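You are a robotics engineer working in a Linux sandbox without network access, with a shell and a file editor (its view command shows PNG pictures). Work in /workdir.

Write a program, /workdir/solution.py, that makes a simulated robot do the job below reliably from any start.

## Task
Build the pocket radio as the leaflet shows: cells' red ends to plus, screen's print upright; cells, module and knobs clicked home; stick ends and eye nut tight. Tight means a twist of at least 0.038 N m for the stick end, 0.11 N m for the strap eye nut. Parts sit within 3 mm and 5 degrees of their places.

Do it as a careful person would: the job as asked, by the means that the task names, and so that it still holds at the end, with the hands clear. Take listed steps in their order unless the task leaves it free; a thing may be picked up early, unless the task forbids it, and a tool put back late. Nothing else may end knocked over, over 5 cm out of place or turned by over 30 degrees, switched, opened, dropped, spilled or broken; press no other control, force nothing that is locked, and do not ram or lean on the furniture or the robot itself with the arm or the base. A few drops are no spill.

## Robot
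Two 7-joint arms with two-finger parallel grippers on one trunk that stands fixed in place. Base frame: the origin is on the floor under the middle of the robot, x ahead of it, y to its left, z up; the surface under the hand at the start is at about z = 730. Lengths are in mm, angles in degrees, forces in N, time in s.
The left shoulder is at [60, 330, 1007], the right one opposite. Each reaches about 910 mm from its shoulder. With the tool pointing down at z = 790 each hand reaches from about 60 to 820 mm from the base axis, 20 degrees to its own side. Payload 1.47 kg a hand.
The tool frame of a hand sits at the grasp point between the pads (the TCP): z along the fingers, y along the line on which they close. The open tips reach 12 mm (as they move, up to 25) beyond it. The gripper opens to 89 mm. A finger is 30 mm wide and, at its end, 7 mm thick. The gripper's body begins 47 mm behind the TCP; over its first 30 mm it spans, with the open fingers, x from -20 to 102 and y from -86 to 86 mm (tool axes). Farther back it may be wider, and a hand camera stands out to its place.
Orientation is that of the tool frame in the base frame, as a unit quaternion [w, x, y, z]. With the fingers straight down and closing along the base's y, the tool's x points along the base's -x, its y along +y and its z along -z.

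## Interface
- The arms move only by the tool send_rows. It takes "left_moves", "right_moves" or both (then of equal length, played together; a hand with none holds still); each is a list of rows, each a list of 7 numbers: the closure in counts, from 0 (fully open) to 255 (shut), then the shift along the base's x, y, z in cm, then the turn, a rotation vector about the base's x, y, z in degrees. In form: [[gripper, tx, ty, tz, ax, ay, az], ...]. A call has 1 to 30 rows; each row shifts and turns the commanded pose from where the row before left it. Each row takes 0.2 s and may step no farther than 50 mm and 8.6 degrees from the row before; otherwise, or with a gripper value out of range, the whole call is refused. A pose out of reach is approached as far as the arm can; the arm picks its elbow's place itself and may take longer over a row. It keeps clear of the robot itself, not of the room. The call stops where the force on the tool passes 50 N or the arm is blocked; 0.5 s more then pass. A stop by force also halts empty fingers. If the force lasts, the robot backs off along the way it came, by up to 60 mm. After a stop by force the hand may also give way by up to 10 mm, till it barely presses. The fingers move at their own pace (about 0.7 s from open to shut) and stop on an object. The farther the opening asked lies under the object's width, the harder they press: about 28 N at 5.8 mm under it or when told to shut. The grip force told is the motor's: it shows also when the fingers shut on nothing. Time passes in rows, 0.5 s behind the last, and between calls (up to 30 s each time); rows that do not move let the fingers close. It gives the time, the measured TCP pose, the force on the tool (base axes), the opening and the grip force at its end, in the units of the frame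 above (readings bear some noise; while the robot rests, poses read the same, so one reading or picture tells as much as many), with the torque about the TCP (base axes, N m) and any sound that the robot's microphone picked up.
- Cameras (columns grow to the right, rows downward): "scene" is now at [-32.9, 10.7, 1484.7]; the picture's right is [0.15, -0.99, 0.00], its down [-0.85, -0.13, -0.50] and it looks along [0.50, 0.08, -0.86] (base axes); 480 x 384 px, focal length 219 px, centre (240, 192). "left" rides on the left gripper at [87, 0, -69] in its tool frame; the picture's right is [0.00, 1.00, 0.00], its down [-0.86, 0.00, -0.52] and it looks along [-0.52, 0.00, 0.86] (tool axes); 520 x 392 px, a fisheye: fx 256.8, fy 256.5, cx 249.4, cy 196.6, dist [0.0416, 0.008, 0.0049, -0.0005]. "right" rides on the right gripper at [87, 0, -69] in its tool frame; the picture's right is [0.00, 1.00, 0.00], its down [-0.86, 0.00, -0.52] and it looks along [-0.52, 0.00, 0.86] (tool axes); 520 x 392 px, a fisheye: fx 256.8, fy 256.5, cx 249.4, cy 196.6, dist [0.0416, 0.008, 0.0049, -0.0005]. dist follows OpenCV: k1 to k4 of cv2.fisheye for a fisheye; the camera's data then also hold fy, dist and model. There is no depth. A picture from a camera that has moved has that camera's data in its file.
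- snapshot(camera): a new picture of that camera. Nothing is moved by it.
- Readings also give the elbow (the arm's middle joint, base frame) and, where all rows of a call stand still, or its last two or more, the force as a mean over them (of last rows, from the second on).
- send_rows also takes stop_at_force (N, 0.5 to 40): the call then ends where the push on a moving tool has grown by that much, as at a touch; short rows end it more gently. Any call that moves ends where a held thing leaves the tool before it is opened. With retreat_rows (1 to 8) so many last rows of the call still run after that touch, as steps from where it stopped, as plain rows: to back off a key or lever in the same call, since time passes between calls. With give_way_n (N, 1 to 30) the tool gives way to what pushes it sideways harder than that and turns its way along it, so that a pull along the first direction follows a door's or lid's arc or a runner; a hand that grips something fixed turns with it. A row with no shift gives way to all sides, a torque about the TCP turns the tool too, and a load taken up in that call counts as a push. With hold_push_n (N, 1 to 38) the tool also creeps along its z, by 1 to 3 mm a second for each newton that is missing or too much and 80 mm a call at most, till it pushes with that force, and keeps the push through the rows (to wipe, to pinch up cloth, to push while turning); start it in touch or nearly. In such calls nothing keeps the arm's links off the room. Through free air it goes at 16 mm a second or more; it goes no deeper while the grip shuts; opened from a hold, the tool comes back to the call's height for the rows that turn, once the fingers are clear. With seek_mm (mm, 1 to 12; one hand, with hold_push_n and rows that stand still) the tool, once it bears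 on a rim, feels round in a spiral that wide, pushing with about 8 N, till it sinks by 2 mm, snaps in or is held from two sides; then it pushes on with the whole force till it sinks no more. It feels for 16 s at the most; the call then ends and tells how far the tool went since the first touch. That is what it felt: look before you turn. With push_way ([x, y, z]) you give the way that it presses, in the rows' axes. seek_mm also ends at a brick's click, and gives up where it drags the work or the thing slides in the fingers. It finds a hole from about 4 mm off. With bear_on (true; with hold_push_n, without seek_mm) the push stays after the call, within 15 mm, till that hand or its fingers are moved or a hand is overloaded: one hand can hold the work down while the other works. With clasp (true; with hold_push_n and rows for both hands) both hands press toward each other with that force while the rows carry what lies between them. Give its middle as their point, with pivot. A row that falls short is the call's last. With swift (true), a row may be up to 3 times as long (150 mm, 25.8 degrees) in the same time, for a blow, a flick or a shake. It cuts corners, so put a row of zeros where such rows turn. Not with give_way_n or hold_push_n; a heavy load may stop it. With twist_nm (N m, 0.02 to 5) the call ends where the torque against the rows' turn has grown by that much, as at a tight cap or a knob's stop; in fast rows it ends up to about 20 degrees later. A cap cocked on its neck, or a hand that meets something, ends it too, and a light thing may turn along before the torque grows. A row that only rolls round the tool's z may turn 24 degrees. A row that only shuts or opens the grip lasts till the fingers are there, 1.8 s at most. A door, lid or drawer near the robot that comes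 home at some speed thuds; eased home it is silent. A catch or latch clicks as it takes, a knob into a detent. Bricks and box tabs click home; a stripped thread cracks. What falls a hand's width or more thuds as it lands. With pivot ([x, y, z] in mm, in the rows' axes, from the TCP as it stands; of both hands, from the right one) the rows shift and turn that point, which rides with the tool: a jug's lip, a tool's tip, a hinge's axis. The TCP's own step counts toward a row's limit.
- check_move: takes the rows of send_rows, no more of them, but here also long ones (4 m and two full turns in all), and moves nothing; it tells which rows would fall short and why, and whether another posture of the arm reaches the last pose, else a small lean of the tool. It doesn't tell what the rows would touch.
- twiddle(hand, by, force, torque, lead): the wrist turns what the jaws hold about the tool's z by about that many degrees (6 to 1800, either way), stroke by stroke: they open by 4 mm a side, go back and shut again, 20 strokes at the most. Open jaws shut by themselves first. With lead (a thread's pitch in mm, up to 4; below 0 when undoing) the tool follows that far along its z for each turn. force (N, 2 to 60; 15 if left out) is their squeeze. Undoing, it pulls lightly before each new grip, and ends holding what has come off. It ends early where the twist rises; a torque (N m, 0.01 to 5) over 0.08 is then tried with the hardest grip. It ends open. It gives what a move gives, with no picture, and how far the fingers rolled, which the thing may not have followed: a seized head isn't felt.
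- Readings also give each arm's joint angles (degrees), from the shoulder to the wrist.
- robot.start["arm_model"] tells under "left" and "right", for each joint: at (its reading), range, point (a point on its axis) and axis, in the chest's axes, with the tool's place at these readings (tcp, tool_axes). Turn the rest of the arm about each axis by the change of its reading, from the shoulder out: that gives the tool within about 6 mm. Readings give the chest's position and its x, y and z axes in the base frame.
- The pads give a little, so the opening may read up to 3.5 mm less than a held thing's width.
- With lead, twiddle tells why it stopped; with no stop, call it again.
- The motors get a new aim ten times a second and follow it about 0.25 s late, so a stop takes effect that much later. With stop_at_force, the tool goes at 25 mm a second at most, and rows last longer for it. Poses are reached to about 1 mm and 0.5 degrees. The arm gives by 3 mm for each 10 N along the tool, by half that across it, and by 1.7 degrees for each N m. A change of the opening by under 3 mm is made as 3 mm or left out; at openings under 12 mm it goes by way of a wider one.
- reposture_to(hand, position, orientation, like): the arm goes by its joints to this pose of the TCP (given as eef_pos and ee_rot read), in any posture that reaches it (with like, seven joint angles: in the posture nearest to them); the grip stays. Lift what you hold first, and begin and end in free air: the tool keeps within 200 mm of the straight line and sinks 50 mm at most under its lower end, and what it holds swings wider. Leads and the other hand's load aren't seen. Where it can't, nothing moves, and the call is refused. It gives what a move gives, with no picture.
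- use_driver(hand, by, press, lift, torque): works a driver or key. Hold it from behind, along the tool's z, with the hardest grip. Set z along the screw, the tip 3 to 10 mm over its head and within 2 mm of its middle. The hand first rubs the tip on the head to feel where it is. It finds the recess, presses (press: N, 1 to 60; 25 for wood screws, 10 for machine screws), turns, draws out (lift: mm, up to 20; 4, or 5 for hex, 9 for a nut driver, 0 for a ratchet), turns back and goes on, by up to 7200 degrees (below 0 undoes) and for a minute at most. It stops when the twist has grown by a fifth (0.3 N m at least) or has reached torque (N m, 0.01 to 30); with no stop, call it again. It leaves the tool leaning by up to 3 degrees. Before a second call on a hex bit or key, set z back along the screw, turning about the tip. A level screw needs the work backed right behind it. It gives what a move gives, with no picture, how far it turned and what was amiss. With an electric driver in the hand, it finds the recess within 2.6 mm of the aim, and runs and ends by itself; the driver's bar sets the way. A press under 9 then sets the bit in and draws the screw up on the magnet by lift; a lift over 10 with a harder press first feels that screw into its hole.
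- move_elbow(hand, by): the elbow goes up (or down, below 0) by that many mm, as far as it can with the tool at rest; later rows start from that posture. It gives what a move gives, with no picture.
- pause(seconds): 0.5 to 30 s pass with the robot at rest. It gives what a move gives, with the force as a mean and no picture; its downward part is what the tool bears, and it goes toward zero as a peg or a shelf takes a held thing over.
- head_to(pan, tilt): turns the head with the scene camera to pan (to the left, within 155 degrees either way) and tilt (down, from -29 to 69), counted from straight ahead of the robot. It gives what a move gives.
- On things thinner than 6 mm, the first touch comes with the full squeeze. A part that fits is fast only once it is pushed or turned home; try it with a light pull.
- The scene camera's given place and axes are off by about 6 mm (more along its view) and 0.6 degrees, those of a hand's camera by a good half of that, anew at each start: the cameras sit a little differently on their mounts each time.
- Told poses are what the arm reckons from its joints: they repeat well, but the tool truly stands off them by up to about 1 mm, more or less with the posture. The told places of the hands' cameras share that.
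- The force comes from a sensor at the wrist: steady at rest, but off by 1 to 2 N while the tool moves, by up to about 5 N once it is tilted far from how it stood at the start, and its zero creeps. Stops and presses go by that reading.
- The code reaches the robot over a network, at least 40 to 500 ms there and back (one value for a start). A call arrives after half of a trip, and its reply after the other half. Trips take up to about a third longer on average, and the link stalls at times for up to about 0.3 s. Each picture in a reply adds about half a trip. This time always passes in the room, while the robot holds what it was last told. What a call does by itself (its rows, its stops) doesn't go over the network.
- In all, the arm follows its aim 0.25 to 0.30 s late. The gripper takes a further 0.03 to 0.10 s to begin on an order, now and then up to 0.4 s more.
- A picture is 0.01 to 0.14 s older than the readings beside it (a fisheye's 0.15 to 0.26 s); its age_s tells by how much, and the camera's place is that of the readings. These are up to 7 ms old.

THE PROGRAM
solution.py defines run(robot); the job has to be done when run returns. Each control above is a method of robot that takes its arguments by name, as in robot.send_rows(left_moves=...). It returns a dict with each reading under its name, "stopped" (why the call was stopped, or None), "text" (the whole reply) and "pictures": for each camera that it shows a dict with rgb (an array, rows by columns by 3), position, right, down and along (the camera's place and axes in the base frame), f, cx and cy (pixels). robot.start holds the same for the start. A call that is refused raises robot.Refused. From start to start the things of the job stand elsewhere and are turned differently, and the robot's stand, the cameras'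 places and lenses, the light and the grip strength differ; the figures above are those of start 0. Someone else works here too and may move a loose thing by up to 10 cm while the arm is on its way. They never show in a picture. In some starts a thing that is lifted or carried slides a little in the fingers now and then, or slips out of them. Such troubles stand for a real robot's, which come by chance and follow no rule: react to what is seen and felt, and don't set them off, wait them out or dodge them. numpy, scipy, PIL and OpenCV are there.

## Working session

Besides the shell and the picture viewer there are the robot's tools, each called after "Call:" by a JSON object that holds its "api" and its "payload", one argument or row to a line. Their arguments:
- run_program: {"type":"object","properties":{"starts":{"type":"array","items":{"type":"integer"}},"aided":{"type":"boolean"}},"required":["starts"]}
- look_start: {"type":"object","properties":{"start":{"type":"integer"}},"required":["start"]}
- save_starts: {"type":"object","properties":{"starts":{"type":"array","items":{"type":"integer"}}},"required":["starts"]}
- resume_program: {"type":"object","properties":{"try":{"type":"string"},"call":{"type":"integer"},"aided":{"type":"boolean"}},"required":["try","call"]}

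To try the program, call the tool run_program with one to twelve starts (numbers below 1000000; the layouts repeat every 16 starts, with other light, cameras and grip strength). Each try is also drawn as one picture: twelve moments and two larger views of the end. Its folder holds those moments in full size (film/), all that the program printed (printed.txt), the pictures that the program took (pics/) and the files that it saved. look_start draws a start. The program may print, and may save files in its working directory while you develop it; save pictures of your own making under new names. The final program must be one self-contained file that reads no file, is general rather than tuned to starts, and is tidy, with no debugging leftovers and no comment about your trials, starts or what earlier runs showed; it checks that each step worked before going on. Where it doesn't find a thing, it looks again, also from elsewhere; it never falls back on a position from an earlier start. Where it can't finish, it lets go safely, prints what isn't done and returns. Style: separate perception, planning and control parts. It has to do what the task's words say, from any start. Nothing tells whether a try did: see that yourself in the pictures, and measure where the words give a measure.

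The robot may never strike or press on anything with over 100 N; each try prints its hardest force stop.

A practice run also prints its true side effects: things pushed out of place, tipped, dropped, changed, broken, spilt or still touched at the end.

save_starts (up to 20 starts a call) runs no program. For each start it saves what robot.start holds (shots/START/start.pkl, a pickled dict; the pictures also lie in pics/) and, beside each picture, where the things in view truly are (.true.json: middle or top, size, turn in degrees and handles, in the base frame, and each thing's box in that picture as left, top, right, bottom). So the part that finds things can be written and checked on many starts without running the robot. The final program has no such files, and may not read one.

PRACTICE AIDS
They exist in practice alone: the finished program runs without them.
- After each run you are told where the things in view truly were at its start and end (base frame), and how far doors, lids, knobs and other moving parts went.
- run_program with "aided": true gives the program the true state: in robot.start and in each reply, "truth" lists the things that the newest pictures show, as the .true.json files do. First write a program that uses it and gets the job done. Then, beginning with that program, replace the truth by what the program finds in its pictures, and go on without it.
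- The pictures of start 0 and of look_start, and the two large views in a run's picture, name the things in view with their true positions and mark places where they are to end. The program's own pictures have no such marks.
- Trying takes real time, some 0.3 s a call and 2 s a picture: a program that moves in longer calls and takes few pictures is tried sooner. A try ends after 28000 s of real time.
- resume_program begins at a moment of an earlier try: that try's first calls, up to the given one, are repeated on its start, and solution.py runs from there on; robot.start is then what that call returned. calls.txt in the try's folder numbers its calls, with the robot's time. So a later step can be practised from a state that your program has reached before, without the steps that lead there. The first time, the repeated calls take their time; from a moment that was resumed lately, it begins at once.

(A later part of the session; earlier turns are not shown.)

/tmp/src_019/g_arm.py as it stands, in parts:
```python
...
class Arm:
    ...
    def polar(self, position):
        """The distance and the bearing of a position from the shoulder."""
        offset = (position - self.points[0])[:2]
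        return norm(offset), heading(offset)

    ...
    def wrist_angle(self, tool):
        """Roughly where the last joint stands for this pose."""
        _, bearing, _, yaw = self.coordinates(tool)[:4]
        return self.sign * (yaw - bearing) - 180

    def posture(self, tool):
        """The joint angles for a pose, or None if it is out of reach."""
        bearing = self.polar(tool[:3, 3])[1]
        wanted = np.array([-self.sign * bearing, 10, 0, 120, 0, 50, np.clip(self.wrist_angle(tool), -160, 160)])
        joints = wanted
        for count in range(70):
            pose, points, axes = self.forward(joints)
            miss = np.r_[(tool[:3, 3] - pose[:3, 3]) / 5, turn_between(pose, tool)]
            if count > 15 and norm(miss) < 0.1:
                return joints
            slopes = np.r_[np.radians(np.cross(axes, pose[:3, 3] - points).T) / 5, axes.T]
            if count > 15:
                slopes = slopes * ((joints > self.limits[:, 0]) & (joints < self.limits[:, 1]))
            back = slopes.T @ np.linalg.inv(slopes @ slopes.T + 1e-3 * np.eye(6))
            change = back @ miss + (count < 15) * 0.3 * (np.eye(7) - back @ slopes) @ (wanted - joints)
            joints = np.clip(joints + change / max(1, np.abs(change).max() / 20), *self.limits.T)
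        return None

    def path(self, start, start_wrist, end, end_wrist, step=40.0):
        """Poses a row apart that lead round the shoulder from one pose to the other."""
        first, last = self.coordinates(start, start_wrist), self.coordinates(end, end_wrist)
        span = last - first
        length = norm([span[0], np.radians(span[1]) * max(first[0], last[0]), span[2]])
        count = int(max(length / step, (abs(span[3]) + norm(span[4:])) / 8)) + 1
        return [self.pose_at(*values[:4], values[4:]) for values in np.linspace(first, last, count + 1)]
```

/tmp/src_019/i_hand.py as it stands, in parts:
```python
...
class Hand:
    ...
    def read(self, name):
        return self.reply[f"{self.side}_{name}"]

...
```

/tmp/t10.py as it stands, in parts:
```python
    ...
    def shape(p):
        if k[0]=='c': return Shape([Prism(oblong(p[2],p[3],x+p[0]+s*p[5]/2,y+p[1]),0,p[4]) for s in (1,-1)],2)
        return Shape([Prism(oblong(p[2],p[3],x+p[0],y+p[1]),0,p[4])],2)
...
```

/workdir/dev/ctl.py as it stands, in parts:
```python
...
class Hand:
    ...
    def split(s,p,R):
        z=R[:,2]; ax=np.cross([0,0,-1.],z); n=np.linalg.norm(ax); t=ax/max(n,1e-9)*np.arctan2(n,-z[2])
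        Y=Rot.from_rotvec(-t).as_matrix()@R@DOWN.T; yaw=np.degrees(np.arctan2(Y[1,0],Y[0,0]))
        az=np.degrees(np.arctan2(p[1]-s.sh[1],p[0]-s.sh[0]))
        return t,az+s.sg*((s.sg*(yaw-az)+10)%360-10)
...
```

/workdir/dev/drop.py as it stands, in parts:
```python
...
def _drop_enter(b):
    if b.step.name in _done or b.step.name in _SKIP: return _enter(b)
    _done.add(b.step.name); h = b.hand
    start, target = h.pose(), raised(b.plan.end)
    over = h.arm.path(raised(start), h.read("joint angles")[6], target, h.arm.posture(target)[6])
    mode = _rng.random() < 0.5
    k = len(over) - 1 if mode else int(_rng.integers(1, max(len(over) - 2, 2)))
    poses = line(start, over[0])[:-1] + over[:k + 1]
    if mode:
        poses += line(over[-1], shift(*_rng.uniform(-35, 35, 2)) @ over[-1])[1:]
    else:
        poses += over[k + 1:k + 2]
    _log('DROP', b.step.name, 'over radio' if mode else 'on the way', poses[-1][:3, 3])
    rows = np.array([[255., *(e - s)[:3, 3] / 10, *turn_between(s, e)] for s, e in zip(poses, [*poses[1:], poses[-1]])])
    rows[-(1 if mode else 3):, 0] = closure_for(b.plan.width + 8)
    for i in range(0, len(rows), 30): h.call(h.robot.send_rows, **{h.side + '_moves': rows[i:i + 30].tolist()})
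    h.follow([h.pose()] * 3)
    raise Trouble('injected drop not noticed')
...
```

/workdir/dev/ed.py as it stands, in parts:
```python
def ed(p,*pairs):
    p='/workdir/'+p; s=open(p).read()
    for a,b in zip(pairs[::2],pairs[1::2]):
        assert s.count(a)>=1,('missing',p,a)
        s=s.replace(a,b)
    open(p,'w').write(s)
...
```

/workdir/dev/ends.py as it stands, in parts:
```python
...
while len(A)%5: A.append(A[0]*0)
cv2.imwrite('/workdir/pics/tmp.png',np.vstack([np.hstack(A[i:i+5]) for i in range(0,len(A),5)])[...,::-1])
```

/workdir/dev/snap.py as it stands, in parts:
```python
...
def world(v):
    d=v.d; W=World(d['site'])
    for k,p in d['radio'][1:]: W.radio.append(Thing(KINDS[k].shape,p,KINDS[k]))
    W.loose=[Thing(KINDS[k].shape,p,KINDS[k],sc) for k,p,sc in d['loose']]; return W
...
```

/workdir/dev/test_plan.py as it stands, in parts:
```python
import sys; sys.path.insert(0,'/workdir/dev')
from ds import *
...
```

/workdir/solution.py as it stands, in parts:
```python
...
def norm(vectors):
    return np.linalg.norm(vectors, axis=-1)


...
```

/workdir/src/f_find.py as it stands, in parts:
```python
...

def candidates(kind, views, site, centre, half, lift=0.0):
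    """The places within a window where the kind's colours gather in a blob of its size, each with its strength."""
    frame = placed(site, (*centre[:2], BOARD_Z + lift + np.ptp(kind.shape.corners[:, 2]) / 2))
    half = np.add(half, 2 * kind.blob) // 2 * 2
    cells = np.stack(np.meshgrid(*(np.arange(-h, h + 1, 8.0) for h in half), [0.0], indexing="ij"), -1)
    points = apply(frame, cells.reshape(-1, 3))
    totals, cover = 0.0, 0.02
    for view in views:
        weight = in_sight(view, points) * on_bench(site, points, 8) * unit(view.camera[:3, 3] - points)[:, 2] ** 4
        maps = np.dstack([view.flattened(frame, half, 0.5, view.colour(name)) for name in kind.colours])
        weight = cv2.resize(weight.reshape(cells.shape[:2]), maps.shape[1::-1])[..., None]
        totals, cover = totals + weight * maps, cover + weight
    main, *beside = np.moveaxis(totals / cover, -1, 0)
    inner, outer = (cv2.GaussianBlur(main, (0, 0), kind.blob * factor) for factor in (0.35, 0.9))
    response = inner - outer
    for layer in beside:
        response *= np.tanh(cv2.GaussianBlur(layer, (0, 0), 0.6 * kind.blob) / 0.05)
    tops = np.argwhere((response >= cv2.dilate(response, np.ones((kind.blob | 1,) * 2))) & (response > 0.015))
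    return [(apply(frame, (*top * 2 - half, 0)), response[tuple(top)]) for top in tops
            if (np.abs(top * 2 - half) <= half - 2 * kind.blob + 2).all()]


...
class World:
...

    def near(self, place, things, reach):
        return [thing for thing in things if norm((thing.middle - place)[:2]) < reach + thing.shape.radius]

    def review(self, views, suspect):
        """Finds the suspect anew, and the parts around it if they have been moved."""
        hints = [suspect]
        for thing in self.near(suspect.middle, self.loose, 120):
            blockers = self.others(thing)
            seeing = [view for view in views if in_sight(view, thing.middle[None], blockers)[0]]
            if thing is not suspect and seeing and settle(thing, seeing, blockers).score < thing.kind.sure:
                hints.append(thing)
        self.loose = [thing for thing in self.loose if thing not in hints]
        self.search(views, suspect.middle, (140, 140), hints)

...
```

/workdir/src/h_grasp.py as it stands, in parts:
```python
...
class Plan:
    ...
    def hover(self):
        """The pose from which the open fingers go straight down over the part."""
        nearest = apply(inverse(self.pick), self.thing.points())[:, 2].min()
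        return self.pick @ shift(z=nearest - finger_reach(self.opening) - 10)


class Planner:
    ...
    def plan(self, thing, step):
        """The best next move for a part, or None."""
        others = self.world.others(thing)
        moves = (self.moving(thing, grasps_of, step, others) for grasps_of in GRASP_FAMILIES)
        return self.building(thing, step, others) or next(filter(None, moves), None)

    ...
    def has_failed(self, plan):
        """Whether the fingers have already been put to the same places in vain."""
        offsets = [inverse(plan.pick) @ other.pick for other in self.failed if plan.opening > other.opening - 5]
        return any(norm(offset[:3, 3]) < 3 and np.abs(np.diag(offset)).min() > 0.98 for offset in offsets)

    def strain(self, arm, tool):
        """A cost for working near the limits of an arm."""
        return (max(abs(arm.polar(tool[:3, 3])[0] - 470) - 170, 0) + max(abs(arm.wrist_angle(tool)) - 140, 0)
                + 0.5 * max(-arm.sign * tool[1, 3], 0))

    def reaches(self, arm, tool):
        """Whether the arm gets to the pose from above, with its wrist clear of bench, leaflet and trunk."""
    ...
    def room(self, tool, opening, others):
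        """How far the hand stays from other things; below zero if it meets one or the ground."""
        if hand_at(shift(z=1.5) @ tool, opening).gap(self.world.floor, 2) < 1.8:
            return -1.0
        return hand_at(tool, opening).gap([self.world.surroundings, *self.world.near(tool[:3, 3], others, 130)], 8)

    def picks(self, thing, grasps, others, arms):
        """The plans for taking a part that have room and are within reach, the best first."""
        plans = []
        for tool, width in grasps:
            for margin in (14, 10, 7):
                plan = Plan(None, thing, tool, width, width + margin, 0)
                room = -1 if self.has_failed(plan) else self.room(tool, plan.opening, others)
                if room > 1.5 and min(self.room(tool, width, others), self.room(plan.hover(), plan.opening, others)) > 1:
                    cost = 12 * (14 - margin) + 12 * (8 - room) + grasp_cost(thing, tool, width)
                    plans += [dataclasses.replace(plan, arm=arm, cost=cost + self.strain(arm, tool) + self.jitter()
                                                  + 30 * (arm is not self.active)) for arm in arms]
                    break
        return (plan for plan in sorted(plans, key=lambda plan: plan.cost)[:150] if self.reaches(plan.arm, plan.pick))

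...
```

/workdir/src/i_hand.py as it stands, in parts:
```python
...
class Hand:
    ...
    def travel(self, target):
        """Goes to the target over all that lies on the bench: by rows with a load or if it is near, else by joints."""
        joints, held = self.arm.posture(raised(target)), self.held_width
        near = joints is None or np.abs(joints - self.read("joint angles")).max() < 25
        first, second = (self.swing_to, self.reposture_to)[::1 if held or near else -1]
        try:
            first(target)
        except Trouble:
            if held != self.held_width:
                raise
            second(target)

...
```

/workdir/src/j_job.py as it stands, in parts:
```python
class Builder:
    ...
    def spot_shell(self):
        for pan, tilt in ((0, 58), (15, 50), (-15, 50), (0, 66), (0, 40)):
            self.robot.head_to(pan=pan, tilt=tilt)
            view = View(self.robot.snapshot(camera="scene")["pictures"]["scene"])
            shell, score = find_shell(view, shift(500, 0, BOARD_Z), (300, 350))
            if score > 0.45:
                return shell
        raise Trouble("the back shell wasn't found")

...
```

```bash
cd /workdir; cat > /tmp/tidy2.py <<'EOF'
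import sys; sys.path.insert(0,'/workdir/dev')
from ed import *
ed('src/h_grasp.py','''                room = -1 if self.has_failed(plan) else self.room(tool, plan.opening, others)
                if room > 1.5 and min(self.room(tool, width, others), self.room(plan.hover(), plan.opening, others)) > 1:
''','''                room = -1 if self.has_failed(plan) else self.room(tool, plan.opening, others)
                if (room > 1.5 and self.room(tool, width, others) > 1
                        and self.room(plan.hover(), plan.opening, others) > 1):
''','''    def strain(self, arm, tool):
        """A cost for working near the limits of an arm."""
        return (max(abs(arm.polar(tool[:3, 3])[0] - 470) - 170, 0) + max(abs(arm.wrist_angle(tool)) - 140, 0)
                + 0.5 * max(-arm.sign * tool[1, 3], 0))

''','','self.strain(arm, ','arm.strain(','self.world.near(','near(')
ed('src/g_arm.py','''    def posture(self, tool):''','''    def strain(self, tool):
        """A cost for working near the arm's limits."""
        return (max(abs(self.polar(tool[:3, 3])[0] - 470) - 170, 0) + max(abs(self.wrist_angle(tool)) - 140, 0)
                + 0.5 * max(-self.sign * tool[1, 3], 0))

    def posture(self, tool):''')
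ed('src/f_find.py','''    def near(self, place, things, reach):
        return [thing for thing in things if norm((thing.middle - place)[:2]) < reach + thing.shape.radius]

''','','self.near(','near(','''def candidates(kind''','''def near(place, things, reach):
    return [thing for thing in things if norm((thing.middle - place)[:2]) < reach + thing.shape.radius]


def candidates(kind''')
ed('src/j_job.py','world.near(','near(')
ed('src/i_hand.py','''        near = joints is None or np.abs(joints - self.read("joint angles")).max() < 25
        first, second = (self.swing_to, self.reposture_to)[::1 if held or near else -1]
''','''        by_rows = held or joints is None or np.abs(joints - self.read("joint angles")).max() < 25
        first, second = (self.swing_to, self.reposture_to) if by_rows else (self.reposture_to, self.swing_to)
''')
EOF
python3 /tmp/tidy2.py; dev/build.sh final; awk 'length>120{print FILENAME":"FNR": "length}' solution.py; python3 /tmp/unused.py; grep -n "\bnear\b *=" solution.py
export OMP_NUM_THREADS=1; (SRC=/tmp/src_019 timeout 280 python3 dev/test_plan.py 0 > /tmp/p_old.txt 2>&1 &) ; timeout 280 python3 dev/test_plan.py 0 > /tmp/p_new.txt 2>&1; sleep 5; cat /tmp/p_old.txt; cat /tmp/p_new.txt
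```

```text
2020 solution.py
def run
0 L L R R R R L ltL L R rtR ltL t 2
2 L L R R R R L rsrtR R L ltL rsrtR t 3
4 L L L R R R L ltL R R ltL lsltL t 2
6 L L7 rtR R R R L lsltL L rsR rtR lsltL t 4
8 L L R R R R L rtR R R ltL ltL t 2
10 L L R R R R L rtR R L lsltL ltL t 2
12 L lsL R R R R L rsrtR R L rtR rtR t 2
14 L L7 R R R R L ltL L R lsltL ltR t 2
0 L L R R R R L ltL L R rtR ltL t 2
2 L L R R R R L rsrtR R L ltL rsrtR t 3
4 L L L R R R L ltL R R ltL lsltL t 2
6 L L7 rtR R R R L lsltL L rsR rtR lsltL t 4
8 L L R R R R L rtR R R ltL ltL t 2
10 L L R R R R L rtR R L lsltL ltL t 2
12 L lsL R R R R L rsrtR R L rtR rtR t 2
14 L L7 R R R R L ltL L R lsltL ltR t 2
```

Call:
{"api": "run_program", "payload": {
  "starts": [62,63,64,65,66,67,68,69,70,71,76,77]
}}

```text
start 62: the program ran to its end; ended at 1439 s after 674 calls; force stops 0; side effects: none; picture: runs/020_start62/film.png
truly, at the start (base frame, mm): screen board middle [627.0, -325.0, 754.0], turned 151.0 degrees; throttle gimbal middle [758.0, -370.0, 760.0], turned -160.0 degrees; pitch gimbal middle [686.0, -219.0, 765.0], turned -24.0 degrees; radio face shell middle [680.0, 283.0, 760.0], turned -78.0 degrees; lithium cell middle [491.0, 321.0, 739.0], turned 163.0 degrees; lithium cell middle [549.0, 271.0, 750.0], turned 171.0 degrees; link module middle [550.0, -237.0, 754.0], turned 80.0 degrees; stick end middle [548.0, 112.0, 747.0], turned 107.0 degrees; trim knob middle [468.0, -141.0, 747.0], turned -96.0 degrees; stick end middle [420.0, 207.0, 736.0], turned 42.0 degrees; trim knob middle [502.0, 14.0, 747.0], turned 141.0 degrees; strap eye nut middle [668.0, 111.0, 749.0], turned 77.0 degrees; radio back shell middle [643.0, -25.0, 768.0], turned -90.0 degrees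; radio building board middle [608.0, -25.0, 739.0], turned -90.0 degrees; radio leaflet middle [895.0, -10.0, 863.0], turned -86.0 degrees
truly, at the end (base frame, mm): screen board middle [631.0, -25.0, 772.0], turned -90.0 degrees; throttle gimbal middle [672.0, 19.0, 768.0], turned 1.0 degrees; pitch gimbal middle [672.0, -69.0, 768.0], turned 1.0 degrees; radio face shell middle [643.0, -24.0, 768.0], turned -90.0 degrees; stick end middle [672.0, -69.0, 794.0], turned -167.0 degrees
throttle gimbal: the part slipped out of the fingers.
throttle gimbal: the fingers closed to 32.9 mm instead of 49.
The radio is built.

start 63: the program ran to its end; ended at 1347 s after 639 calls; force stops 0; side effects: none; picture: runs/020_start63/film.png
truly, at the start (base frame, mm): screen board middle [657.0, -462.0, 751.0], turned 96.0 degrees; throttle gimbal middle [422.0, -379.0, 765.0], turned -169.0 degrees; pitch gimbal middle [648.0, -160.0, 765.0], turned 83.0 degrees; radio face shell middle [592.0, 153.0, 760.0], turned 97.0 degrees; lithium cell middle [386.0, 101.0, 750.0], turned -109.0 degrees; lithium cell middle [367.0, -96.0, 750.0], turned -154.0 degrees; link module middle [615.0, -356.0, 754.0], turned -149.0 degrees; stick end middle [489.0, 102.0, 747.0], turned 103.0 degrees; trim knob middle [448.0, 135.0, 747.0], turned 97.0 degrees; stick end middle [546.0, 24.0, 747.0], turned -158.0 degrees; trim knob middle [476.0, -334.0, 747.0], turned -127.0 degrees; strap eye nut middle [432.0, -81.0, 749.0], turned -165.0 degrees; radio building board middle [508.0, -125.0, 739.0], turned -90.0 degrees; radio back shell middle [543.0, -125.0, 768.0], turned -90.0 degrees; scrap tray middle [738.0, 190.0, 742.0], turned -90.0 degrees
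truly, at the end (base frame, mm): screen board middle [531.0, -125.0, 772.0], turned -90.0 degrees; throttle gimbal middle [572.0, -81.0, 768.0], turned 180.0 degrees; pitch gimbal middle [572.0, -169.0, 768.0], turned 1.0 degrees; radio face shell middle [543.0, -126.0, 768.0], turned -90.0 degrees; stick end middle [572.0, -169.0, 794.0], turned 15.0 degrees; trim knob middle [531.0, -81.0, 783.0], turned -97.0 degrees
link module: the part is no longer in its place.
The radio is built.

start 64: the program ran to its end; ended at 1331 s after 566 calls; force stops 0; side effects: none; picture: runs/020_start64/film.png
truly, at the start (base frame, mm): screen board middle [458.0, -280.0, 754.0], turned 98.0 degrees; throttle gimbal middle [339.0, -176.0, 765.0], turned 37.0 degrees; pitch gimbal middle [514.0, -119.0, 765.0], turned -16.0 degrees; radio face shell middle [438.0, 327.0, 760.0], turned 75.0 degrees; lithium cell middle [285.0, 190.0, 750.0], turned -115.0 degrees; lithium cell middle [270.0, 264.0, 750.0], turned 158.0 degrees; link module middle [437.0, -137.0, 754.0], turned -14.0 degrees; stick end middle [319.0, 385.0, 736.0], turned -107.0 degrees; trim knob middle [271.0, 117.0, 747.0], turned 38.0 degrees; stick end middle [273.0, 16.0, 747.0], turned 111.0 degrees; trim knob middle [275.0, -168.0, 747.0], turned 173.0 degrees; strap eye nut middle [327.0, 114.0, 749.0], turned -104.0 degrees; radio back shell middle [443.0, 25.0, 768.0], turned -90.0 degrees; radio building board middle [408.0, 25.0, 739.0], turned -90.0 degrees; radio leaflet middle [730.0, -17.0, 863.0], turned -96.0 degrees; scrap tray middle [638.0, 340.0, 742.0], turned -90.0 degrees
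truly, at the end (base frame, mm): screen board middle [431.0, 24.0, 772.0], turned -90.0 degrees; throttle gimbal middle [472.0, 69.0, 768.0], turned 1.0 degrees; pitch gimbal middle [472.0, -19.0, 768.0], turned -89.0 degrees; radio face shell middle [443.0, 24.0, 768.0], turned -90.0 degrees; stick end middle [472.0, -19.0, 794.0], turned 40.0 degrees; trim knob middle [431.0, 68.0, 783.0], turned 69.0 degrees; stick end middle [472.0, 69.0, 794.0], turned -84.0 degrees; trim knob middle [431.0, -20.0, 783.0], turned 169.0 degrees; strap eye nut middle [452.0, 25.0, 799.0], turned 46.0 degrees; power plug middle [490.0, 566.0, 736.0], turned -90.0 degrees; video plug middle [532.0, 600.0, 736.0], turned -90.0 degrees; power plug middle [574.0, 566.0, 736.0], turned -90.0 degrees; video plug middle [616.0, 600.0, 736.0], turned -90.0 degrees; power plug middle [658.0, 566.0, 736.0], turned -90.0 degrees
The radio is built.

start 65: the program ran to its end; ended at 1393 s after 642 calls; force stops 0; side effects: none; picture: runs/020_start65/film.png
truly, at the start (base frame, mm): screen board middle [443.0, -262.0, 757.0], turned 42.0 degrees; throttle gimbal middle [556.0, -327.0, 754.0], turned 87.0 degrees; pitch gimbal middle [536.0, -106.0, 765.0], turned -17.0 degrees; radio face shell middle [504.0, 352.0, 759.0], turned -149.0 degrees; lithium cell middle [270.0, 387.0, 739.0], turned 56.0 degrees; lithium cell middle [390.0, 38.0, 750.0], turned 76.0 degrees; link module middle [450.0, 184.0, 754.0], turned 155.0 degrees; stick end middle [283.0, 183.0, 736.0], turned 57.0 degrees; trim knob middle [323.0, -65.0, 747.0], turned -51.0 degrees; stick end middle [329.0, -155.0, 747.0], turned -18.0 degrees; trim knob middle [393.0, 136.0, 747.0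], turned -95.0 degrees; strap eye nut middle [394.0, 101.0, 749.0], turned 157.0 degrees; scrap tray middle [688.0, 340.0, 742.0], turned -90.0 degrees; radio back shell middle [493.0, 25.0, 768.0], turned -90.0 degrees; radio building board middle [458.0, 25.0, 739.0], turned -90.0 degrees; radio leaflet middle [764.0, -59.0, 863.0], turned -89.0 degrees
truly, at the end (base frame, mm): screen board middle [480.0, 26.0, 772.0], turned -90.0 degrees; throttle gimbal middle [522.0, 69.0, 768.0], turned 91.0 degrees; pitch gimbal middle [521.0, -19.0, 768.0], turned -90.0 degrees; radio face shell middle [493.0, 25.0, 768.0], turned -90.0 degrees; stick end middle [521.0, -19.0, 794.0], turned -96.0 degrees; trim knob middle [480.0, -18.0, 783.0], turned -85.0 degrees; stick end middle [522.0, 69.0, 794.0], turned -65.0 degrees; trim knob middle [481.0, 70.0, 783.0], turned -92.0 degrees; strap eye nut middle [502.0, 25.0, 799.0], turned 10.0 degrees
link module: the part is no longer in its place.
The radio is built.

start 66: the program ran to its end; ended at 1376 s after 638 calls; force stops 0; side effects: none; picture: runs/020_start66/film.png
truly, at the start (base frame, mm): screen board middle [359.0, -299.0, 754.0], turned -118.0 degrees; throttle gimbal middle [540.0, -373.0, 754.0], turned -2.0 degrees; pitch gimbal middle [526.0, -192.0, 765.0], turned -56.0 degrees; radio face shell middle [451.0, 272.0, 760.0], turned -117.0 degrees; lithium cell middle [267.0, 86.0, 750.0], turned 149.0 degrees; lithium cell middle [293.0, 216.0, 750.0], turned 78.0 degrees; link module middle [288.0, -181.0, 754.0], turned 29.0 degrees; stick end middle [398.0, 85.0, 747.0], turned 99.0 degrees; trim knob middle [367.0, 110.0, 747.0], turned -165.0 degrees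; stick end middle [408.0, -134.0, 747.0], turned 31.0 degrees; trim knob middle [329.0, 57.0, 747.0], turned 65.0 degrees; strap eye nut middle [440.0, -264.0, 749.0], turned -145.0 degrees; radio back shell middle [443.0, -25.0, 768.0], turned -90.0 degrees; radio building board middle [408.0, -25.0, 739.0], turned -90.0 degrees; radio leaflet middle [709.0, -117.0, 863.0], turned -83.0 degrees; scrap tray middle [638.0, 290.0, 742.0], turned -90.0 degrees
truly, at the end (base frame, mm): screen board middle [430.0, -25.0, 772.0], turned -90.0 degrees; throttle gimbal middle [472.0, 19.0, 768.0], turned 1.0 degrees; pitch gimbal middle [472.0, -69.0, 768.0], turned -89.0 degrees; radio face shell middle [442.0, -25.0, 768.0], turned -90.0 degrees; stick end middle [472.0, -69.0, 794.0], turned 21.0 degrees; trim knob middle [430.0, -69.0, 783.0], turned 165.0 degrees; stick end middle [472.0, 19.0, 794.0], turned -38.0 degrees; trim knob middle [430.0, 19.0, 783.0], turned 38.0 degrees; strap eye nut middle [452.0, -25.0, 799.0], turned -50.0 degrees
right cell: the part is no longer in its place.
The radio is built.

start 67: the program ran to its end; ended at 1510 s after 632 calls; force stops 0; side effects: none; picture: runs/020_start67/film.png
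truly, at the start (base frame, mm): screen board middle [394.0, -219.0, 754.0], turned 112.0 degrees; throttle gimbal middle [485.0, -369.0, 761.0], turned -31.0 degrees; pitch gimbal middle [548.0, -219.0, 765.0], turned 139.0 degrees; radio face shell middle [513.0, 190.0, 760.0], turned -90.0 degrees; lithium cell middle [259.0, 353.0, 739.0], turned -156.0 degrees; lithium cell middle [413.0, 320.0, 739.0], turned -23.0 degrees; link module middle [559.0, -313.0, 754.0], turned -71.0 degrees; stick end middle [403.0, 215.0, 747.0], turned 7.0 degrees; trim knob middle [402.0, -111.0, 747.0], turned -169.0 degrees; stick end middle [326.0, -214.0, 747.0], turned -61.0 degrees; trim knob middle [315.0, 123.0, 747.0], turned -49.0 degrees; strap eye nut middle [484.0, 322.0, 738.0], turned 70.0 degrees; radio back shell middle [493.0, -25.0, 768.0], turned -90.0 degrees; radio building board middle [458.0, -25.0, 739.0], turned -90.0 degrees; scrap tray middle [688.0, 290.0, 742.0], turned -90.0 degrees; radio leaflet middle [775.0, -102.0, 863.0], turned -88.0 degrees
truly, at the end (base frame, mm): screen board middle [481.0, -24.0, 772.0], turned -90.0 degrees; throttle gimbal middle [522.0, 19.0, 768.0], turned 1.0 degrees; pitch gimbal middle [522.0, -69.0, 768.0], turned -179.0 degrees; radio face shell middle [493.0, -25.0, 768.0], turned -90.0 degrees; stick end middle [522.0, -69.0, 794.0], turned 24.0 degrees; trim knob middle [481.0, -68.0, 783.0], turned -169.0 degrees; stick end middle [522.0, 19.0, 794.0], turned -53.0 degrees; trim knob middle [481.0, 20.0, 783.0], turned -56.0 degrees; strap eye nut middle [502.0, -25.0, 799.0], turned 160.0 degrees; power plug middle [540.0, 516.0, 736.0], turned -90.0 degrees; video plug middle [582.0, 550.0, 736.0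], turned -90.0 degrees; video plug middle [666.0, 550.0, 736.0], turned -90.0 degrees
pitch gimbal: the part is no longer in its place.
right stick end: the part is no longer in its place.
The radio is built.

start 68: the program ran to its end; ended at 1254 s after 601 calls; force stops 0; side effects: none; picture: runs/020_start68/film.png
truly, at the start (base frame, mm): screen board middle [622.0, -287.0, 754.0], turned 96.0 degrees; throttle gimbal middle [535.0, -313.0, 761.0], turned -72.0 degrees; pitch gimbal middle [586.0, -130.0, 765.0], turned 89.0 degrees; radio face shell middle [525.0, 251.0, 760.0], turned -35.0 degrees; lithium cell middle [368.0, 197.0, 750.0], turned -174.0 degrees; lithium cell middle [393.0, 39.0, 750.0], turned -143.0 degrees; link module middle [433.0, -22.0, 754.0], turned -118.0 degrees; stick end middle [350.0, 346.0, 736.0], turned -45.0 degrees; trim knob middle [525.0, -83.0, 747.0], turned 162.0 degrees; stick end middle [368.0, 88.0, 747.0], turned 100.0 degrees; trim knob middle [450.0, -187.0, 747.0], turned -57.0 degrees; strap eye nut middle [373.0, 140.0, 749.0], turned -5.0 degrees; radio building board middle [508.0, 25.0, 739.0], turned -90.0 degrees; radio back shell middle [543.0, 25.0, 768.0], turned -90.0 degrees; scrap tray middle [738.0, 340.0, 742.0], turned -90.0 degrees
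truly, at the end (base frame, mm): screen board middle [531.0, 26.0, 772.0], turned -90.0 degrees; throttle gimbal middle [573.0, 70.0, 768.0], turned -90.0 degrees; pitch gimbal middle [572.0, -19.0, 768.0], turned 91.0 degrees; radio face shell middle [543.0, 25.0, 768.0], turned -90.0 degrees; stick end middle [572.0, -19.0, 794.0], turned -111.0 degrees; trim knob middle [531.0, 70.0, 783.0], turned 163.0 degrees; stick end middle [573.0, 70.0, 794.0], turned 73.0 degrees; trim knob middle [531.0, -18.0, 783.0], turned -59.0 degrees; strap eye nut middle [552.0, 25.0, 799.0], turned 40.0 degrees; power plug middle [590.0, 566.0, 736.0], turned -90.0 degrees; video plug middle [632.0, 600.0, 736.0], turned -90.0 degrees; power plug middle [674.0, 566.0, 736.0], turned -90.0 degrees
The radio is built.

start 69: the program ran to its end; ended at 1441 s after 645 calls; force stops 0; side effects: none; picture: runs/020_start69/film.png
truly, at the start (base frame, mm): screen board middle [398.0, -258.0, 754.0], turned 160.0 degrees; throttle gimbal middle [551.0, -293.0, 765.0], turned 105.0 degrees; pitch gimbal middle [579.0, 145.0, 765.0], turned 17.0 degrees; radio face shell middle [527.0, 305.0, 760.0], turned 72.0 degrees; lithium cell middle [321.0, 217.0, 750.0], turned 32.0 degrees; lithium cell middle [321.0, 151.0, 750.0], turned 16.0 degrees; link module middle [442.0, 161.0, 754.0], turned 161.0 degrees; stick end middle [400.0, 233.0, 747.0], turned 43.0 degrees; trim knob middle [477.0, -289.0, 747.0], turned 139.0 degrees; stick end middle [332.0, 0.0, 747.0], turned -58.0 degrees; trim knob middle [332.0, -187.0, 747.0], turned -6.0 degrees; strap eye nut middle [299.0, 303.0, 737.0], turned -167.0 degrees; scrap tray middle [688.0, 340.0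, 742.0], turned -90.0 degrees; radio back shell middle [493.0, 25.0, 768.0], turned -90.0 degrees; radio building board middle [458.0, 25.0, 739.0], turned -90.0 degrees; power plug middle [540.0, 566.0, 736.0], turned -90.0 degrees
truly, at the end (base frame, mm): screen board middle [481.0, 25.0, 772.0], turned -90.0 degrees; throttle gimbal middle [522.0, 69.0, 768.0], turned 90.0 degrees; pitch gimbal middle [522.0, -19.0, 768.0], turned 1.0 degrees; radio face shell middle [493.0, 25.0, 768.0], turned -90.0 degrees; stick end middle [522.0, -19.0, 794.0], turned 78.0 degrees; trim knob middle [481.0, -19.0, 783.0], turned 166.0 degrees; stick end middle [522.0, 69.0, 794.0], turned -10.0 degrees; trim knob middle [481.0, 69.0, 783.0], turned -4.0 degrees; strap eye nut middle [502.0, 25.0, 799.0], turned 101.0 degrees; power plug middle [540.0, 566.0, 736.0], turned -90.0 degrees; video plug middle [582.0, 600.0, 736.0], turned -90.0 degrees; power plug middle [624.0, 566.0, 736.0], turned -90.0 degrees
left stick end: the part slipped out of the fingers.
The radio is built.

start 70: the program ran to its end; ended at 1522 s after 619 calls; force stops 0; side effects: none; picture: runs/020_start70/film.png
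truly, at the start (base frame, mm): screen board middle [360.0, -271.0, 754.0], turned -87.0 degrees; throttle gimbal middle [581.0, -318.0, 765.0], turned 38.0 degrees; pitch gimbal middle [597.0, -112.0, 765.0], turned -81.0 degrees; radio face shell middle [534.0, 241.0, 760.0], turned 69.0 degrees; lithium cell middle [351.0, 322.0, 739.0], turned -28.0 degrees; lithium cell middle [354.0, 57.0, 750.0], turned -77.0 degrees; link module middle [279.0, -122.0, 747.0], turned 103.0 degrees; stick end middle [448.0, -155.0, 747.0], turned -103.0 degrees; trim knob middle [335.0, 122.0, 747.0], turned 33.0 degrees; stick end middle [466.0, 81.0, 747.0], turned -69.0 degrees; trim knob middle [458.0, -188.0, 747.0], turned 169.0 degrees; strap eye nut middle [443.0, 112.0, 749.0], turned -118.0 degrees; radio building board middle [458.0, -25.0, 739.0], turned -90.0 degrees; radio back shell middle [493.0, -25.0, 768.0], turned -90.0 degrees; scrap tray middle [688.0, 290.0, 742.0], turned -90.0 degrees; radio leaflet middle [770.0, -56.0, 863.0], turned -87.0 degrees
truly, at the end (base frame, mm): screen board middle [481.0, -25.0, 772.0], turned -90.0 degrees; throttle gimbal middle [522.0, 20.0, 768.0], turned 1.0 degrees; pitch gimbal middle [523.0, -68.0, 768.0], turned -179.0 degrees; radio face shell middle [493.0, -25.0, 768.0], turned -90.0 degrees; stick end middle [522.0, 20.0, 794.0], turned -64.0 degrees; trim knob middle [481.0, 19.0, 783.0], turned 36.0 degrees; stick end middle [523.0, -68.0, 794.0], turned 76.0 degrees; trim knob middle [481.0, -69.0, 783.0], turned 167.0 degrees; strap eye nut middle [502.0, -24.0, 799.0], turned 133.0 degrees
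eye nut: the part is no longer in its place.
The radio is built.

start 71: the program ran to its end; ended at 1920 s after 914 calls; force stops 0; side effects: none; picture: runs/020_start71/film.png
truly, at the start (base frame, mm): screen board middle [472.0, -250.0, 757.0], turned 75.0 degrees; throttle gimbal middle [600.0, -366.0, 760.0], turned -89.0 degrees; pitch gimbal middle [618.0, -147.0, 765.0], turned 5.0 degrees; radio face shell middle [558.0, 277.0, 760.0], turned 5.0 degrees; lithium cell middle [395.0, 281.0, 750.0], turned 64.0 degrees; lithium cell middle [399.0, 197.0, 750.0], turned -24.0 degrees; link module middle [359.0, 116.0, 754.0], turned -121.0 degrees; stick end middle [501.0, 125.0, 747.0], turned 86.0 degrees; trim knob middle [365.0, -11.0, 747.0], turned -70.0 degrees; stick end middle [476.0, 131.0, 747.0], turned 16.0 degrees; trim knob middle [362.0, -136.0, 747.0], turned 150.0 degrees; strap eye nut middle [359.0, -195.0, 749.0], turned -149.0 degrees; radio building board middle [508.0, -25.0, 739.0], turned -90.0 degrees; radio back shell middle [543.0, -25.0, 768.0], turned -90.0 degrees; power plug middle [590.0, 516.0, 736.0], turned -90.0 degrees; scrap tray middle [738.0, 290.0, 742.0], turned -90.0 degrees
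truly, at the end (base frame, mm): screen board middle [530.0, -25.0, 772.0], turned -90.0 degrees; throttle gimbal middle [572.0, 19.0, 768.0], turned -89.0 degrees; pitch gimbal middle [571.0, -69.0, 768.0], turned 0.0 degrees; radio face shell middle [543.0, -25.0, 768.0], turned -90.0 degrees; stick end middle [571.0, -69.0, 794.0], turned 57.0 degrees; trim knob middle [530.0, 19.0, 783.0], turned -100.0 degrees; stick end middle [572.0, 19.0, 794.0], turned 91.0 degrees; trim knob middle [530.0, -69.0, 783.0], turned 149.0 degrees; strap eye nut middle [552.0, -25.0, 799.0], turned 104.0 degrees; power plug middle [590.0, 516.0, 736.0], turned -90.0 degrees; video plug middle [632.0, 549.0, 736.0], turned -90.0 degrees
eye nut: the part isn't where it was expected.
eye nut: the part isn't where it was expected.
eye nut: the part isn't where it was expected.
eye nut: the part wasn't found.
eye nut: the part wasn't found.
eye nut: the part wasn't found.
eye nut: the part isn't where it was expected.
eye nut: the part isn't where it was expected.
eye nut: the part wasn't found.
eye nut: the part wasn't found.
The radio is built.

start 76: the program ran to its end; ended at 1645 s after 763 calls; force stops 0; side effects: none; picture: runs/020_start76/film.png
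truly, at the start (base frame, mm): screen board middle [374.0, -15.0, 754.0], turned -89.0 degrees; throttle gimbal middle [534.0, -290.0, 765.0], turned 120.0 degrees; pitch gimbal middle [613.0, -103.0, 765.0], turned -75.0 degrees; radio face shell middle [530.0, 258.0, 760.0], turned -32.0 degrees; lithium cell middle [343.0, 285.0, 739.0], turned -90.0 degrees; lithium cell middle [502.0, 137.0, 750.0], turned 0.0 degrees; link module middle [417.0, -66.0, 754.0], turned 98.0 degrees; stick end middle [392.0, -134.0, 747.0], turned 65.0 degrees; trim knob middle [371.0, 154.0, 747.0], turned -65.0 degrees; stick end middle [413.0, -218.0, 747.0], turned -146.0 degrees; trim knob middle [648.0, -277.0, 747.0], turned 25.0 degrees; strap eye nut middle [471.0, -77.0, 749.0], turned 128.0 degrees; scrap tray middle [738.0, 340.0, 742.0], turned -90.0 degrees; radio back shell middle [543.0, 25.0, 768.0], turned -90.0 degrees; radio building board middle [508.0, 25.0, 739.0], turned -90.0 degrees; radio leaflet middle [831.0, -16.0, 863.0], turned -86.0 degrees
truly, at the end (base frame, mm): screen board middle [531.0, 25.0, 772.0], turned -89.0 degrees; throttle gimbal middle [572.0, 69.0, 768.0], turned 91.0 degrees; pitch gimbal middle [572.0, -19.0, 768.0], turned -89.0 degrees; radio face shell middle [544.0, 25.0, 768.0], turned -90.0 degrees; stick end middle [572.0, 69.0, 794.0], turned -68.0 degrees; trim knob middle [532.0, -19.0, 783.0], turned -66.0 degrees; stick end middle [572.0, -19.0, 794.0], turned -110.0 degrees; trim knob middle [531.0, 69.0, 783.0], turned 53.0 degrees; strap eye nut middle [552.0, 25.0, 799.0], turned -90.0 degrees; power plug middle [674.0, 566.0, 736.0], turned -90.0 degrees
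right stick end: the part couldn't be turned (the grip shut on nothing).
right stick end: the part isn't where it was expected.
right stick end: the part wasn't found.
The radio is built.

start 77: the program ran to its end; ended at 1281 s after 622 calls; force stops 0; side effects: none; picture: runs/020_start77/film.png
truly, at the start (base frame, mm): screen board middle [435.0, -221.0, 743.0], turned -89.0 degrees; throttle gimbal middle [540.0, -196.0, 765.0], turned 74.0 degrees; pitch gimbal middle [690.0, -221.0, 765.0], turned 85.0 degrees; radio face shell middle [691.0, 235.0, 760.0], turned 93.0 degrees; lithium cell middle [552.0, -27.0, 750.0], turned -85.0 degrees; lithium cell middle [479.0, 127.0, 750.0], turned -18.0 degrees; link module middle [488.0, -85.0, 754.0], turned -4.0 degrees; stick end middle [596.0, 217.0, 747.0], turned 19.0 degrees; trim knob middle [594.0, 75.0, 747.0], turned -82.0 degrees; stick end middle [469.0, 214.0, 747.0], turned 27.0 degrees; trim knob middle [562.0, -126.0, 747.0], turned -81.0 degrees; strap eye nut middle [542.0, -277.0, 749.0], turned -174.0 degrees; power plug middle [690.0, 516.0, 736.0], turned -90.0 degrees; radio building board middle [608.0, -25.0, 739.0], turned -90.0 degrees; scrap tray middle [838.0, 290.0, 742.0], turned -90.0 degrees; video plug middle [732.0, 550.0, 736.0], turned -90.0 degrees
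truly, at the end (base frame, mm): pitch gimbal middle [672.0, -69.0, 768.0], turned -179.0 degrees; radio face shell middle [643.0, -25.0, 768.0], turned -90.0 degrees; stick end middle [672.0, -69.0, 794.0], turned 109.0 degrees; trim knob middle [631.0, 19.0, 783.0], turned -77.0 degrees
screen board: the part is no longer in its place.
The radio is built.
```

```bash
cd /workdir; cp solution.py /tmp/solution_020.py; rm -rf /tmp/src_020; cp -r src /tmp/src_020; ls runs/020_start76 runs/020_start76/film; ls runs/020_start76/pics | wc -l; ls runs/020_start76/pics | tail -4; grep -n "twiddle" runs/020_start76/calls.txt | cut -c1-260
```

```text
runs/020_start76:
calls.txt
film
film.png
pics
printed.txt
solution.py

runs/020_start76/film:
00_0s.png
01_51s.png
02_95s.png
03_158s.png
04_249s.png
05_392s.png
06_537s.png
07_750s.png
08_929s.png
09_1166s.png
10_1363s.png
11_1645s.png
286
821_right.json
821_right.png
823_right.json
823_right.png
392:392 672.1 s twiddle
394:394 711.1 s twiddle
396:396 749.7 s twiddle
398:398 788.1 s twiddle
400:400 801.9 s twiddle
402:402 813.9 s twiddle
544:544 1068.5 s twiddle
546:546 1106.8 s twiddle
548:548 1142.0 s twiddle
549:549 1153.1 s twiddle
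608:608 1266.1 s twiddle
747:747 1544.9 s twiddle
748:748 1580.6 s twiddle
750:750 1614.3 s twiddle
751:751 1625.5 s twiddle
```

View /workdir/runs/020_start76/film.png

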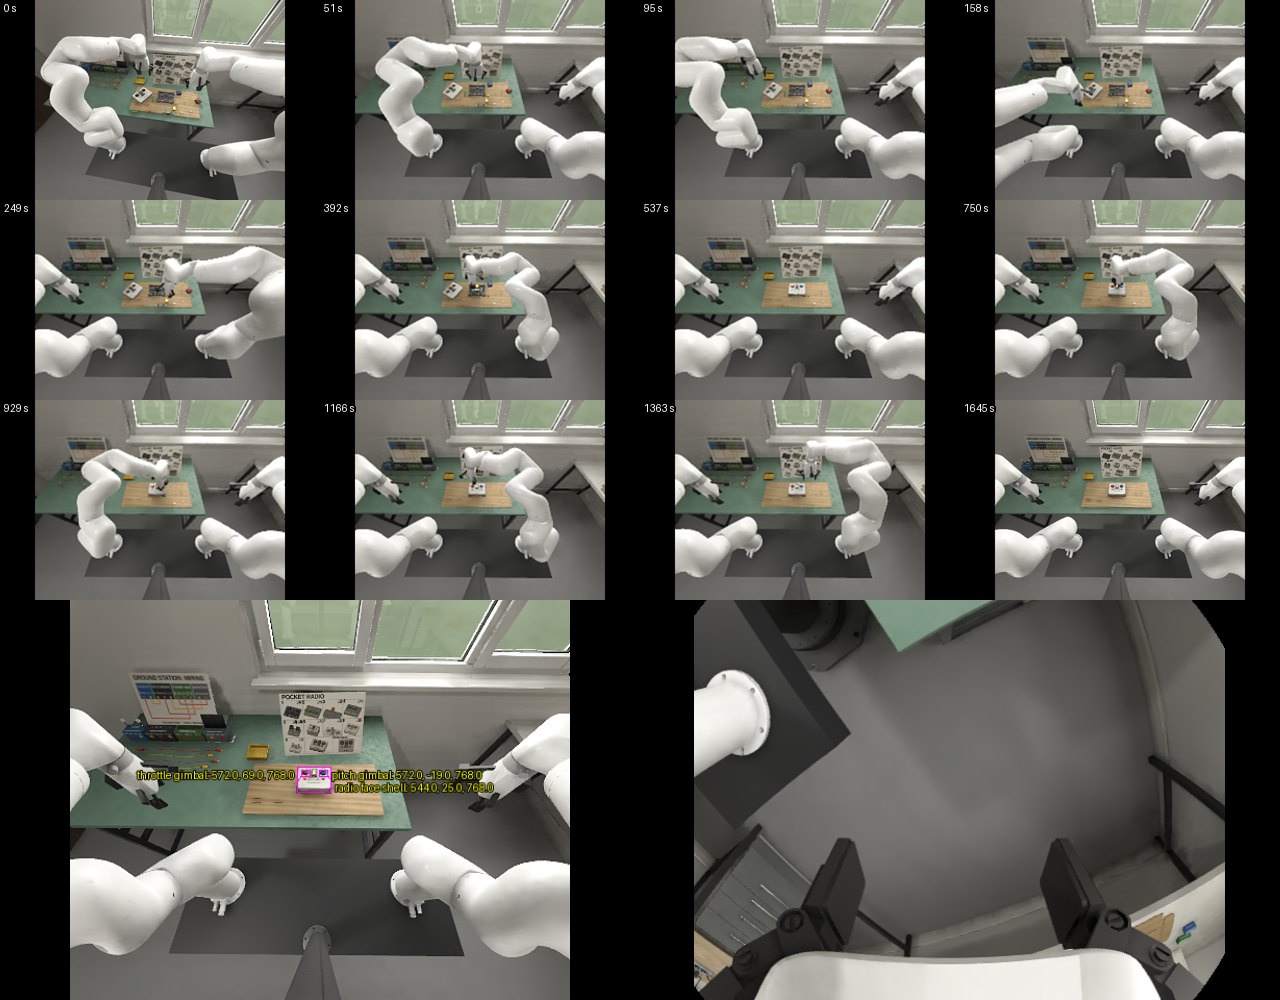

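```bash
cd /workdir; sed -n 560,750p runs/020_start76/calls.txt | awk '{printf "%s:%s:%s ",$1,$2,$4}' | sed 's/send_rows/r/g; s/reposture_to/P/g; s/snapshot/SNAP/g' | fold -w 220; ls runs/020_start76/pics/*.png | sed 's/.*\///; s/.png//' | tail -52 | tr '\n' ' '; cat runs/020_start76/pics/823_right.json
```

```text
560:1170.0:P 561:1171.3:r 562:1171.5:SNAP 563:1173.4:r 564:1173.6:SNAP 565:1175.1:r 566:1180.7:P 567:1182.2:r 568:1182.4:SNAP 569:1184.3:r 570:1188.5:P 571:1190.0:r 572:1191.3:r 573:1191.5:SNAP 574:1194.5:r 575:1195.6:r 
576:1196.9:r 577:1198.8:r 578:1204.4:r 579:1207.3:r 580:1208.4:r 581:1210.0:r 582:1211.2:r 583:1213.1:P 584:1214.4:r 585:1215.7:r 586:1215.9:SNAP 587:1217.7:r 588:1217.9:SNAP 589:1220.9:r 590:1226.1:P 591:1227.6:r 592:12
28.9:r 593:1229.1:SNAP 594:1232.0:r 595:1233.1:r 596:1234.2:r 597:1235.3:r 598:1236.4:r 599:1237.5:r 600:1239.4:r 601:1242.4:r 602:1242.5:SNAP 603:1243.8:r 604:1245.0:r 605:1246.1:r 606:1247.2:r 607:1248.7:r 608:1266.1:t
widdle 609:1267.2:r 610:1268.5:r 611:1269.9:r 612:1274.0:P 613:1275.3:r 614:1276.8:r 615:1277.0:SNAP 616:1278.9:r 617:1279.1:SNAP 618:1287.1:r 619:1288.2:r 620:1290.6:P 621:1290.8:SNAP 622:1292.1:r 623:1293.7:P 624:1293.
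8:SNAP 625:1296.7:r 626:1296.9:SNAP 627:1298.2:r 628:1300.0:P 629:1300.2:SNAP 630:1301.4:r 631:1303.5:P 632:1304.6:r 633:1305.7:r 634:1308.0:P 635:1309.1:r 636:1309.3:SNAP 637:1310.6:r 638:1312.2:P 639:1312.4:SNAP 640:13
13.7:r 641:1315.3:P 642:1315.5:SNAP 643:1316.8:r 644:1318.4:P 645:1318.5:SNAP 646:1338.1:r 647:1340.3:P 648:1342.2:r 649:1342.3:SNAP 650:1344.6:r 651:1344.8:SNAP 652:1346.0:r 653:1348.2:P 654:1350.1:r 655:1350.3:SNAP 656
:1351.6:r 657:1353.5:P 658:1353.7:SNAP 659:1355.0:r 660:1357.0:P 661:1358.1:r 662:1361.0:P 663:1361.2:SNAP 664:1363.2:r 665:1364.7:P 666:1364.9:SNAP 667:1367.8:r 668:1368.0:SNAP 669:1369.2:r 670:1370.8:P 671:1371.0:SNAP 
672:1377.7:r 673:1379.5:P 674:1380.8:r 675:1381.0:SNAP 676:1382.9:r 677:1383.0:SNAP 678:1390.1:r 679:1393.3:P 680:1394.6:r 681:1394.8:SNAP 682:1396.9:r 683:1399.4:P 684:1400.7:r 685:1402.0:r 686:1402.2:SNAP 687:1404.7:r 
688:1405.8:r 689:1407.7:r 690:1412.2:r 691:1415.1:r 692:1416.2:r 693:1417.7:r 694:1418.9:r 695:1422.9:P 696:1424.2:r 697:1425.7:r 698:1425.9:SNAP 699:1427.7:r 700:1427.9:SNAP 701:1429.5:r 702:1433.6:P 703:1435.1:r 704:14
35.3:SNAP 705:1437.0:r 706:1440.8:P 707:1442.3:r 708:1442.5:SNAP 709:1444.4:r 710:1448.3:P 711:1449.8:r 712:1451.1:r 713:1451.3:SNAP 714:1453.9:r 715:1455.0:r 716:1456.2:r 717:1457.3:r 718:1458.4:r 719:1459.5:r 720:1461.
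4:r 721:1468.4:r 722:1470.7:r 723:1473.8:r 724:1474.9:r 725:1476.4:r 726:1477.6:r 727:1479.7:P 728:1481.0:r 729:1482.5:r 730:1482.7:SNAP 731:1484.6:r 732:1484.8:SNAP 733:1487.2:r 734:1491.5:P 735:1493.1:r 736:1494.8:r 73
7:1495.0:SNAP 738:1497.9:r 739:1499.2:r 740:1501.1:r 741:1503.4:r 742:1503.6:SNAP 743:1504.9:r 744:1506.0:r 745:1507.5:r 746:1508.8:r 747:1544.9:twiddle 748:1580.6:twiddle 749:1581.7:r 750:1614.3:twiddle 542_right 544_right 548_right 552_right 558_right 575_right 577_right 582_right 592_right 612_right 615_right 619_right 621_right 625_right 630_right 643_right 645_right 651_right 660_right 673_right 675_right 679_right 683_right 685_right 688_right 695_left 698_left 701_left 704_left 708_left 710_left 714_left 717_left 722_right 726_right 728_right 731_right 735_right 737_right 741_right 746_right 758_right 760_right 765_right 769_right 774_right 791_right 793_right 798_right 803_right 821_right 823_right {"position": [545.1, 62.8, 929.0], "right": [0.9521, 0.3058, -0.0007], "down": [0.2631, -0.8182, 0.5113], "along": [0.1558, -0.487, -0.8594], "f": 256.8, "cx": 249.4, "cy": 196.6, "fy": 256.5, "dist": [0.0416, 0.008, 0.0049, -0.0005], "model": "fisheye", "age_s": 0.219}
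```

```bash
cd /workdir; cat > dev/sheet.py <<'EOF'
# usage: sheet.py RUN n1 n2 ... : contact sheet of a run's own pictures
import sys,glob,cv2,numpy as np
ims=[]
for n in sys.argv[2:]:
    f=glob.glob(f'/workdir/runs/{sys.argv[1]}/pics/{int(n):03d}_*.png')[0]; im=cv2.resize(cv2.imread(f),(520,392)); cv2.putText(im,f.split('/')[-1][:-4],(5,18),0,.6,(0,0,255),2); ims.append(im)
while len(ims)%3: ims.append(ims[0]*0)
cv2.imwrite('/workdir/pics/tmp.png',np.vstack([np.hstack(ims[i:i+3]) for i in range(0,len(ims),3)]))
EOF
python3 dev/sheet.py 020_start76 625 630 643 651 660 673 675 735 746
```

```text
(no output)
```

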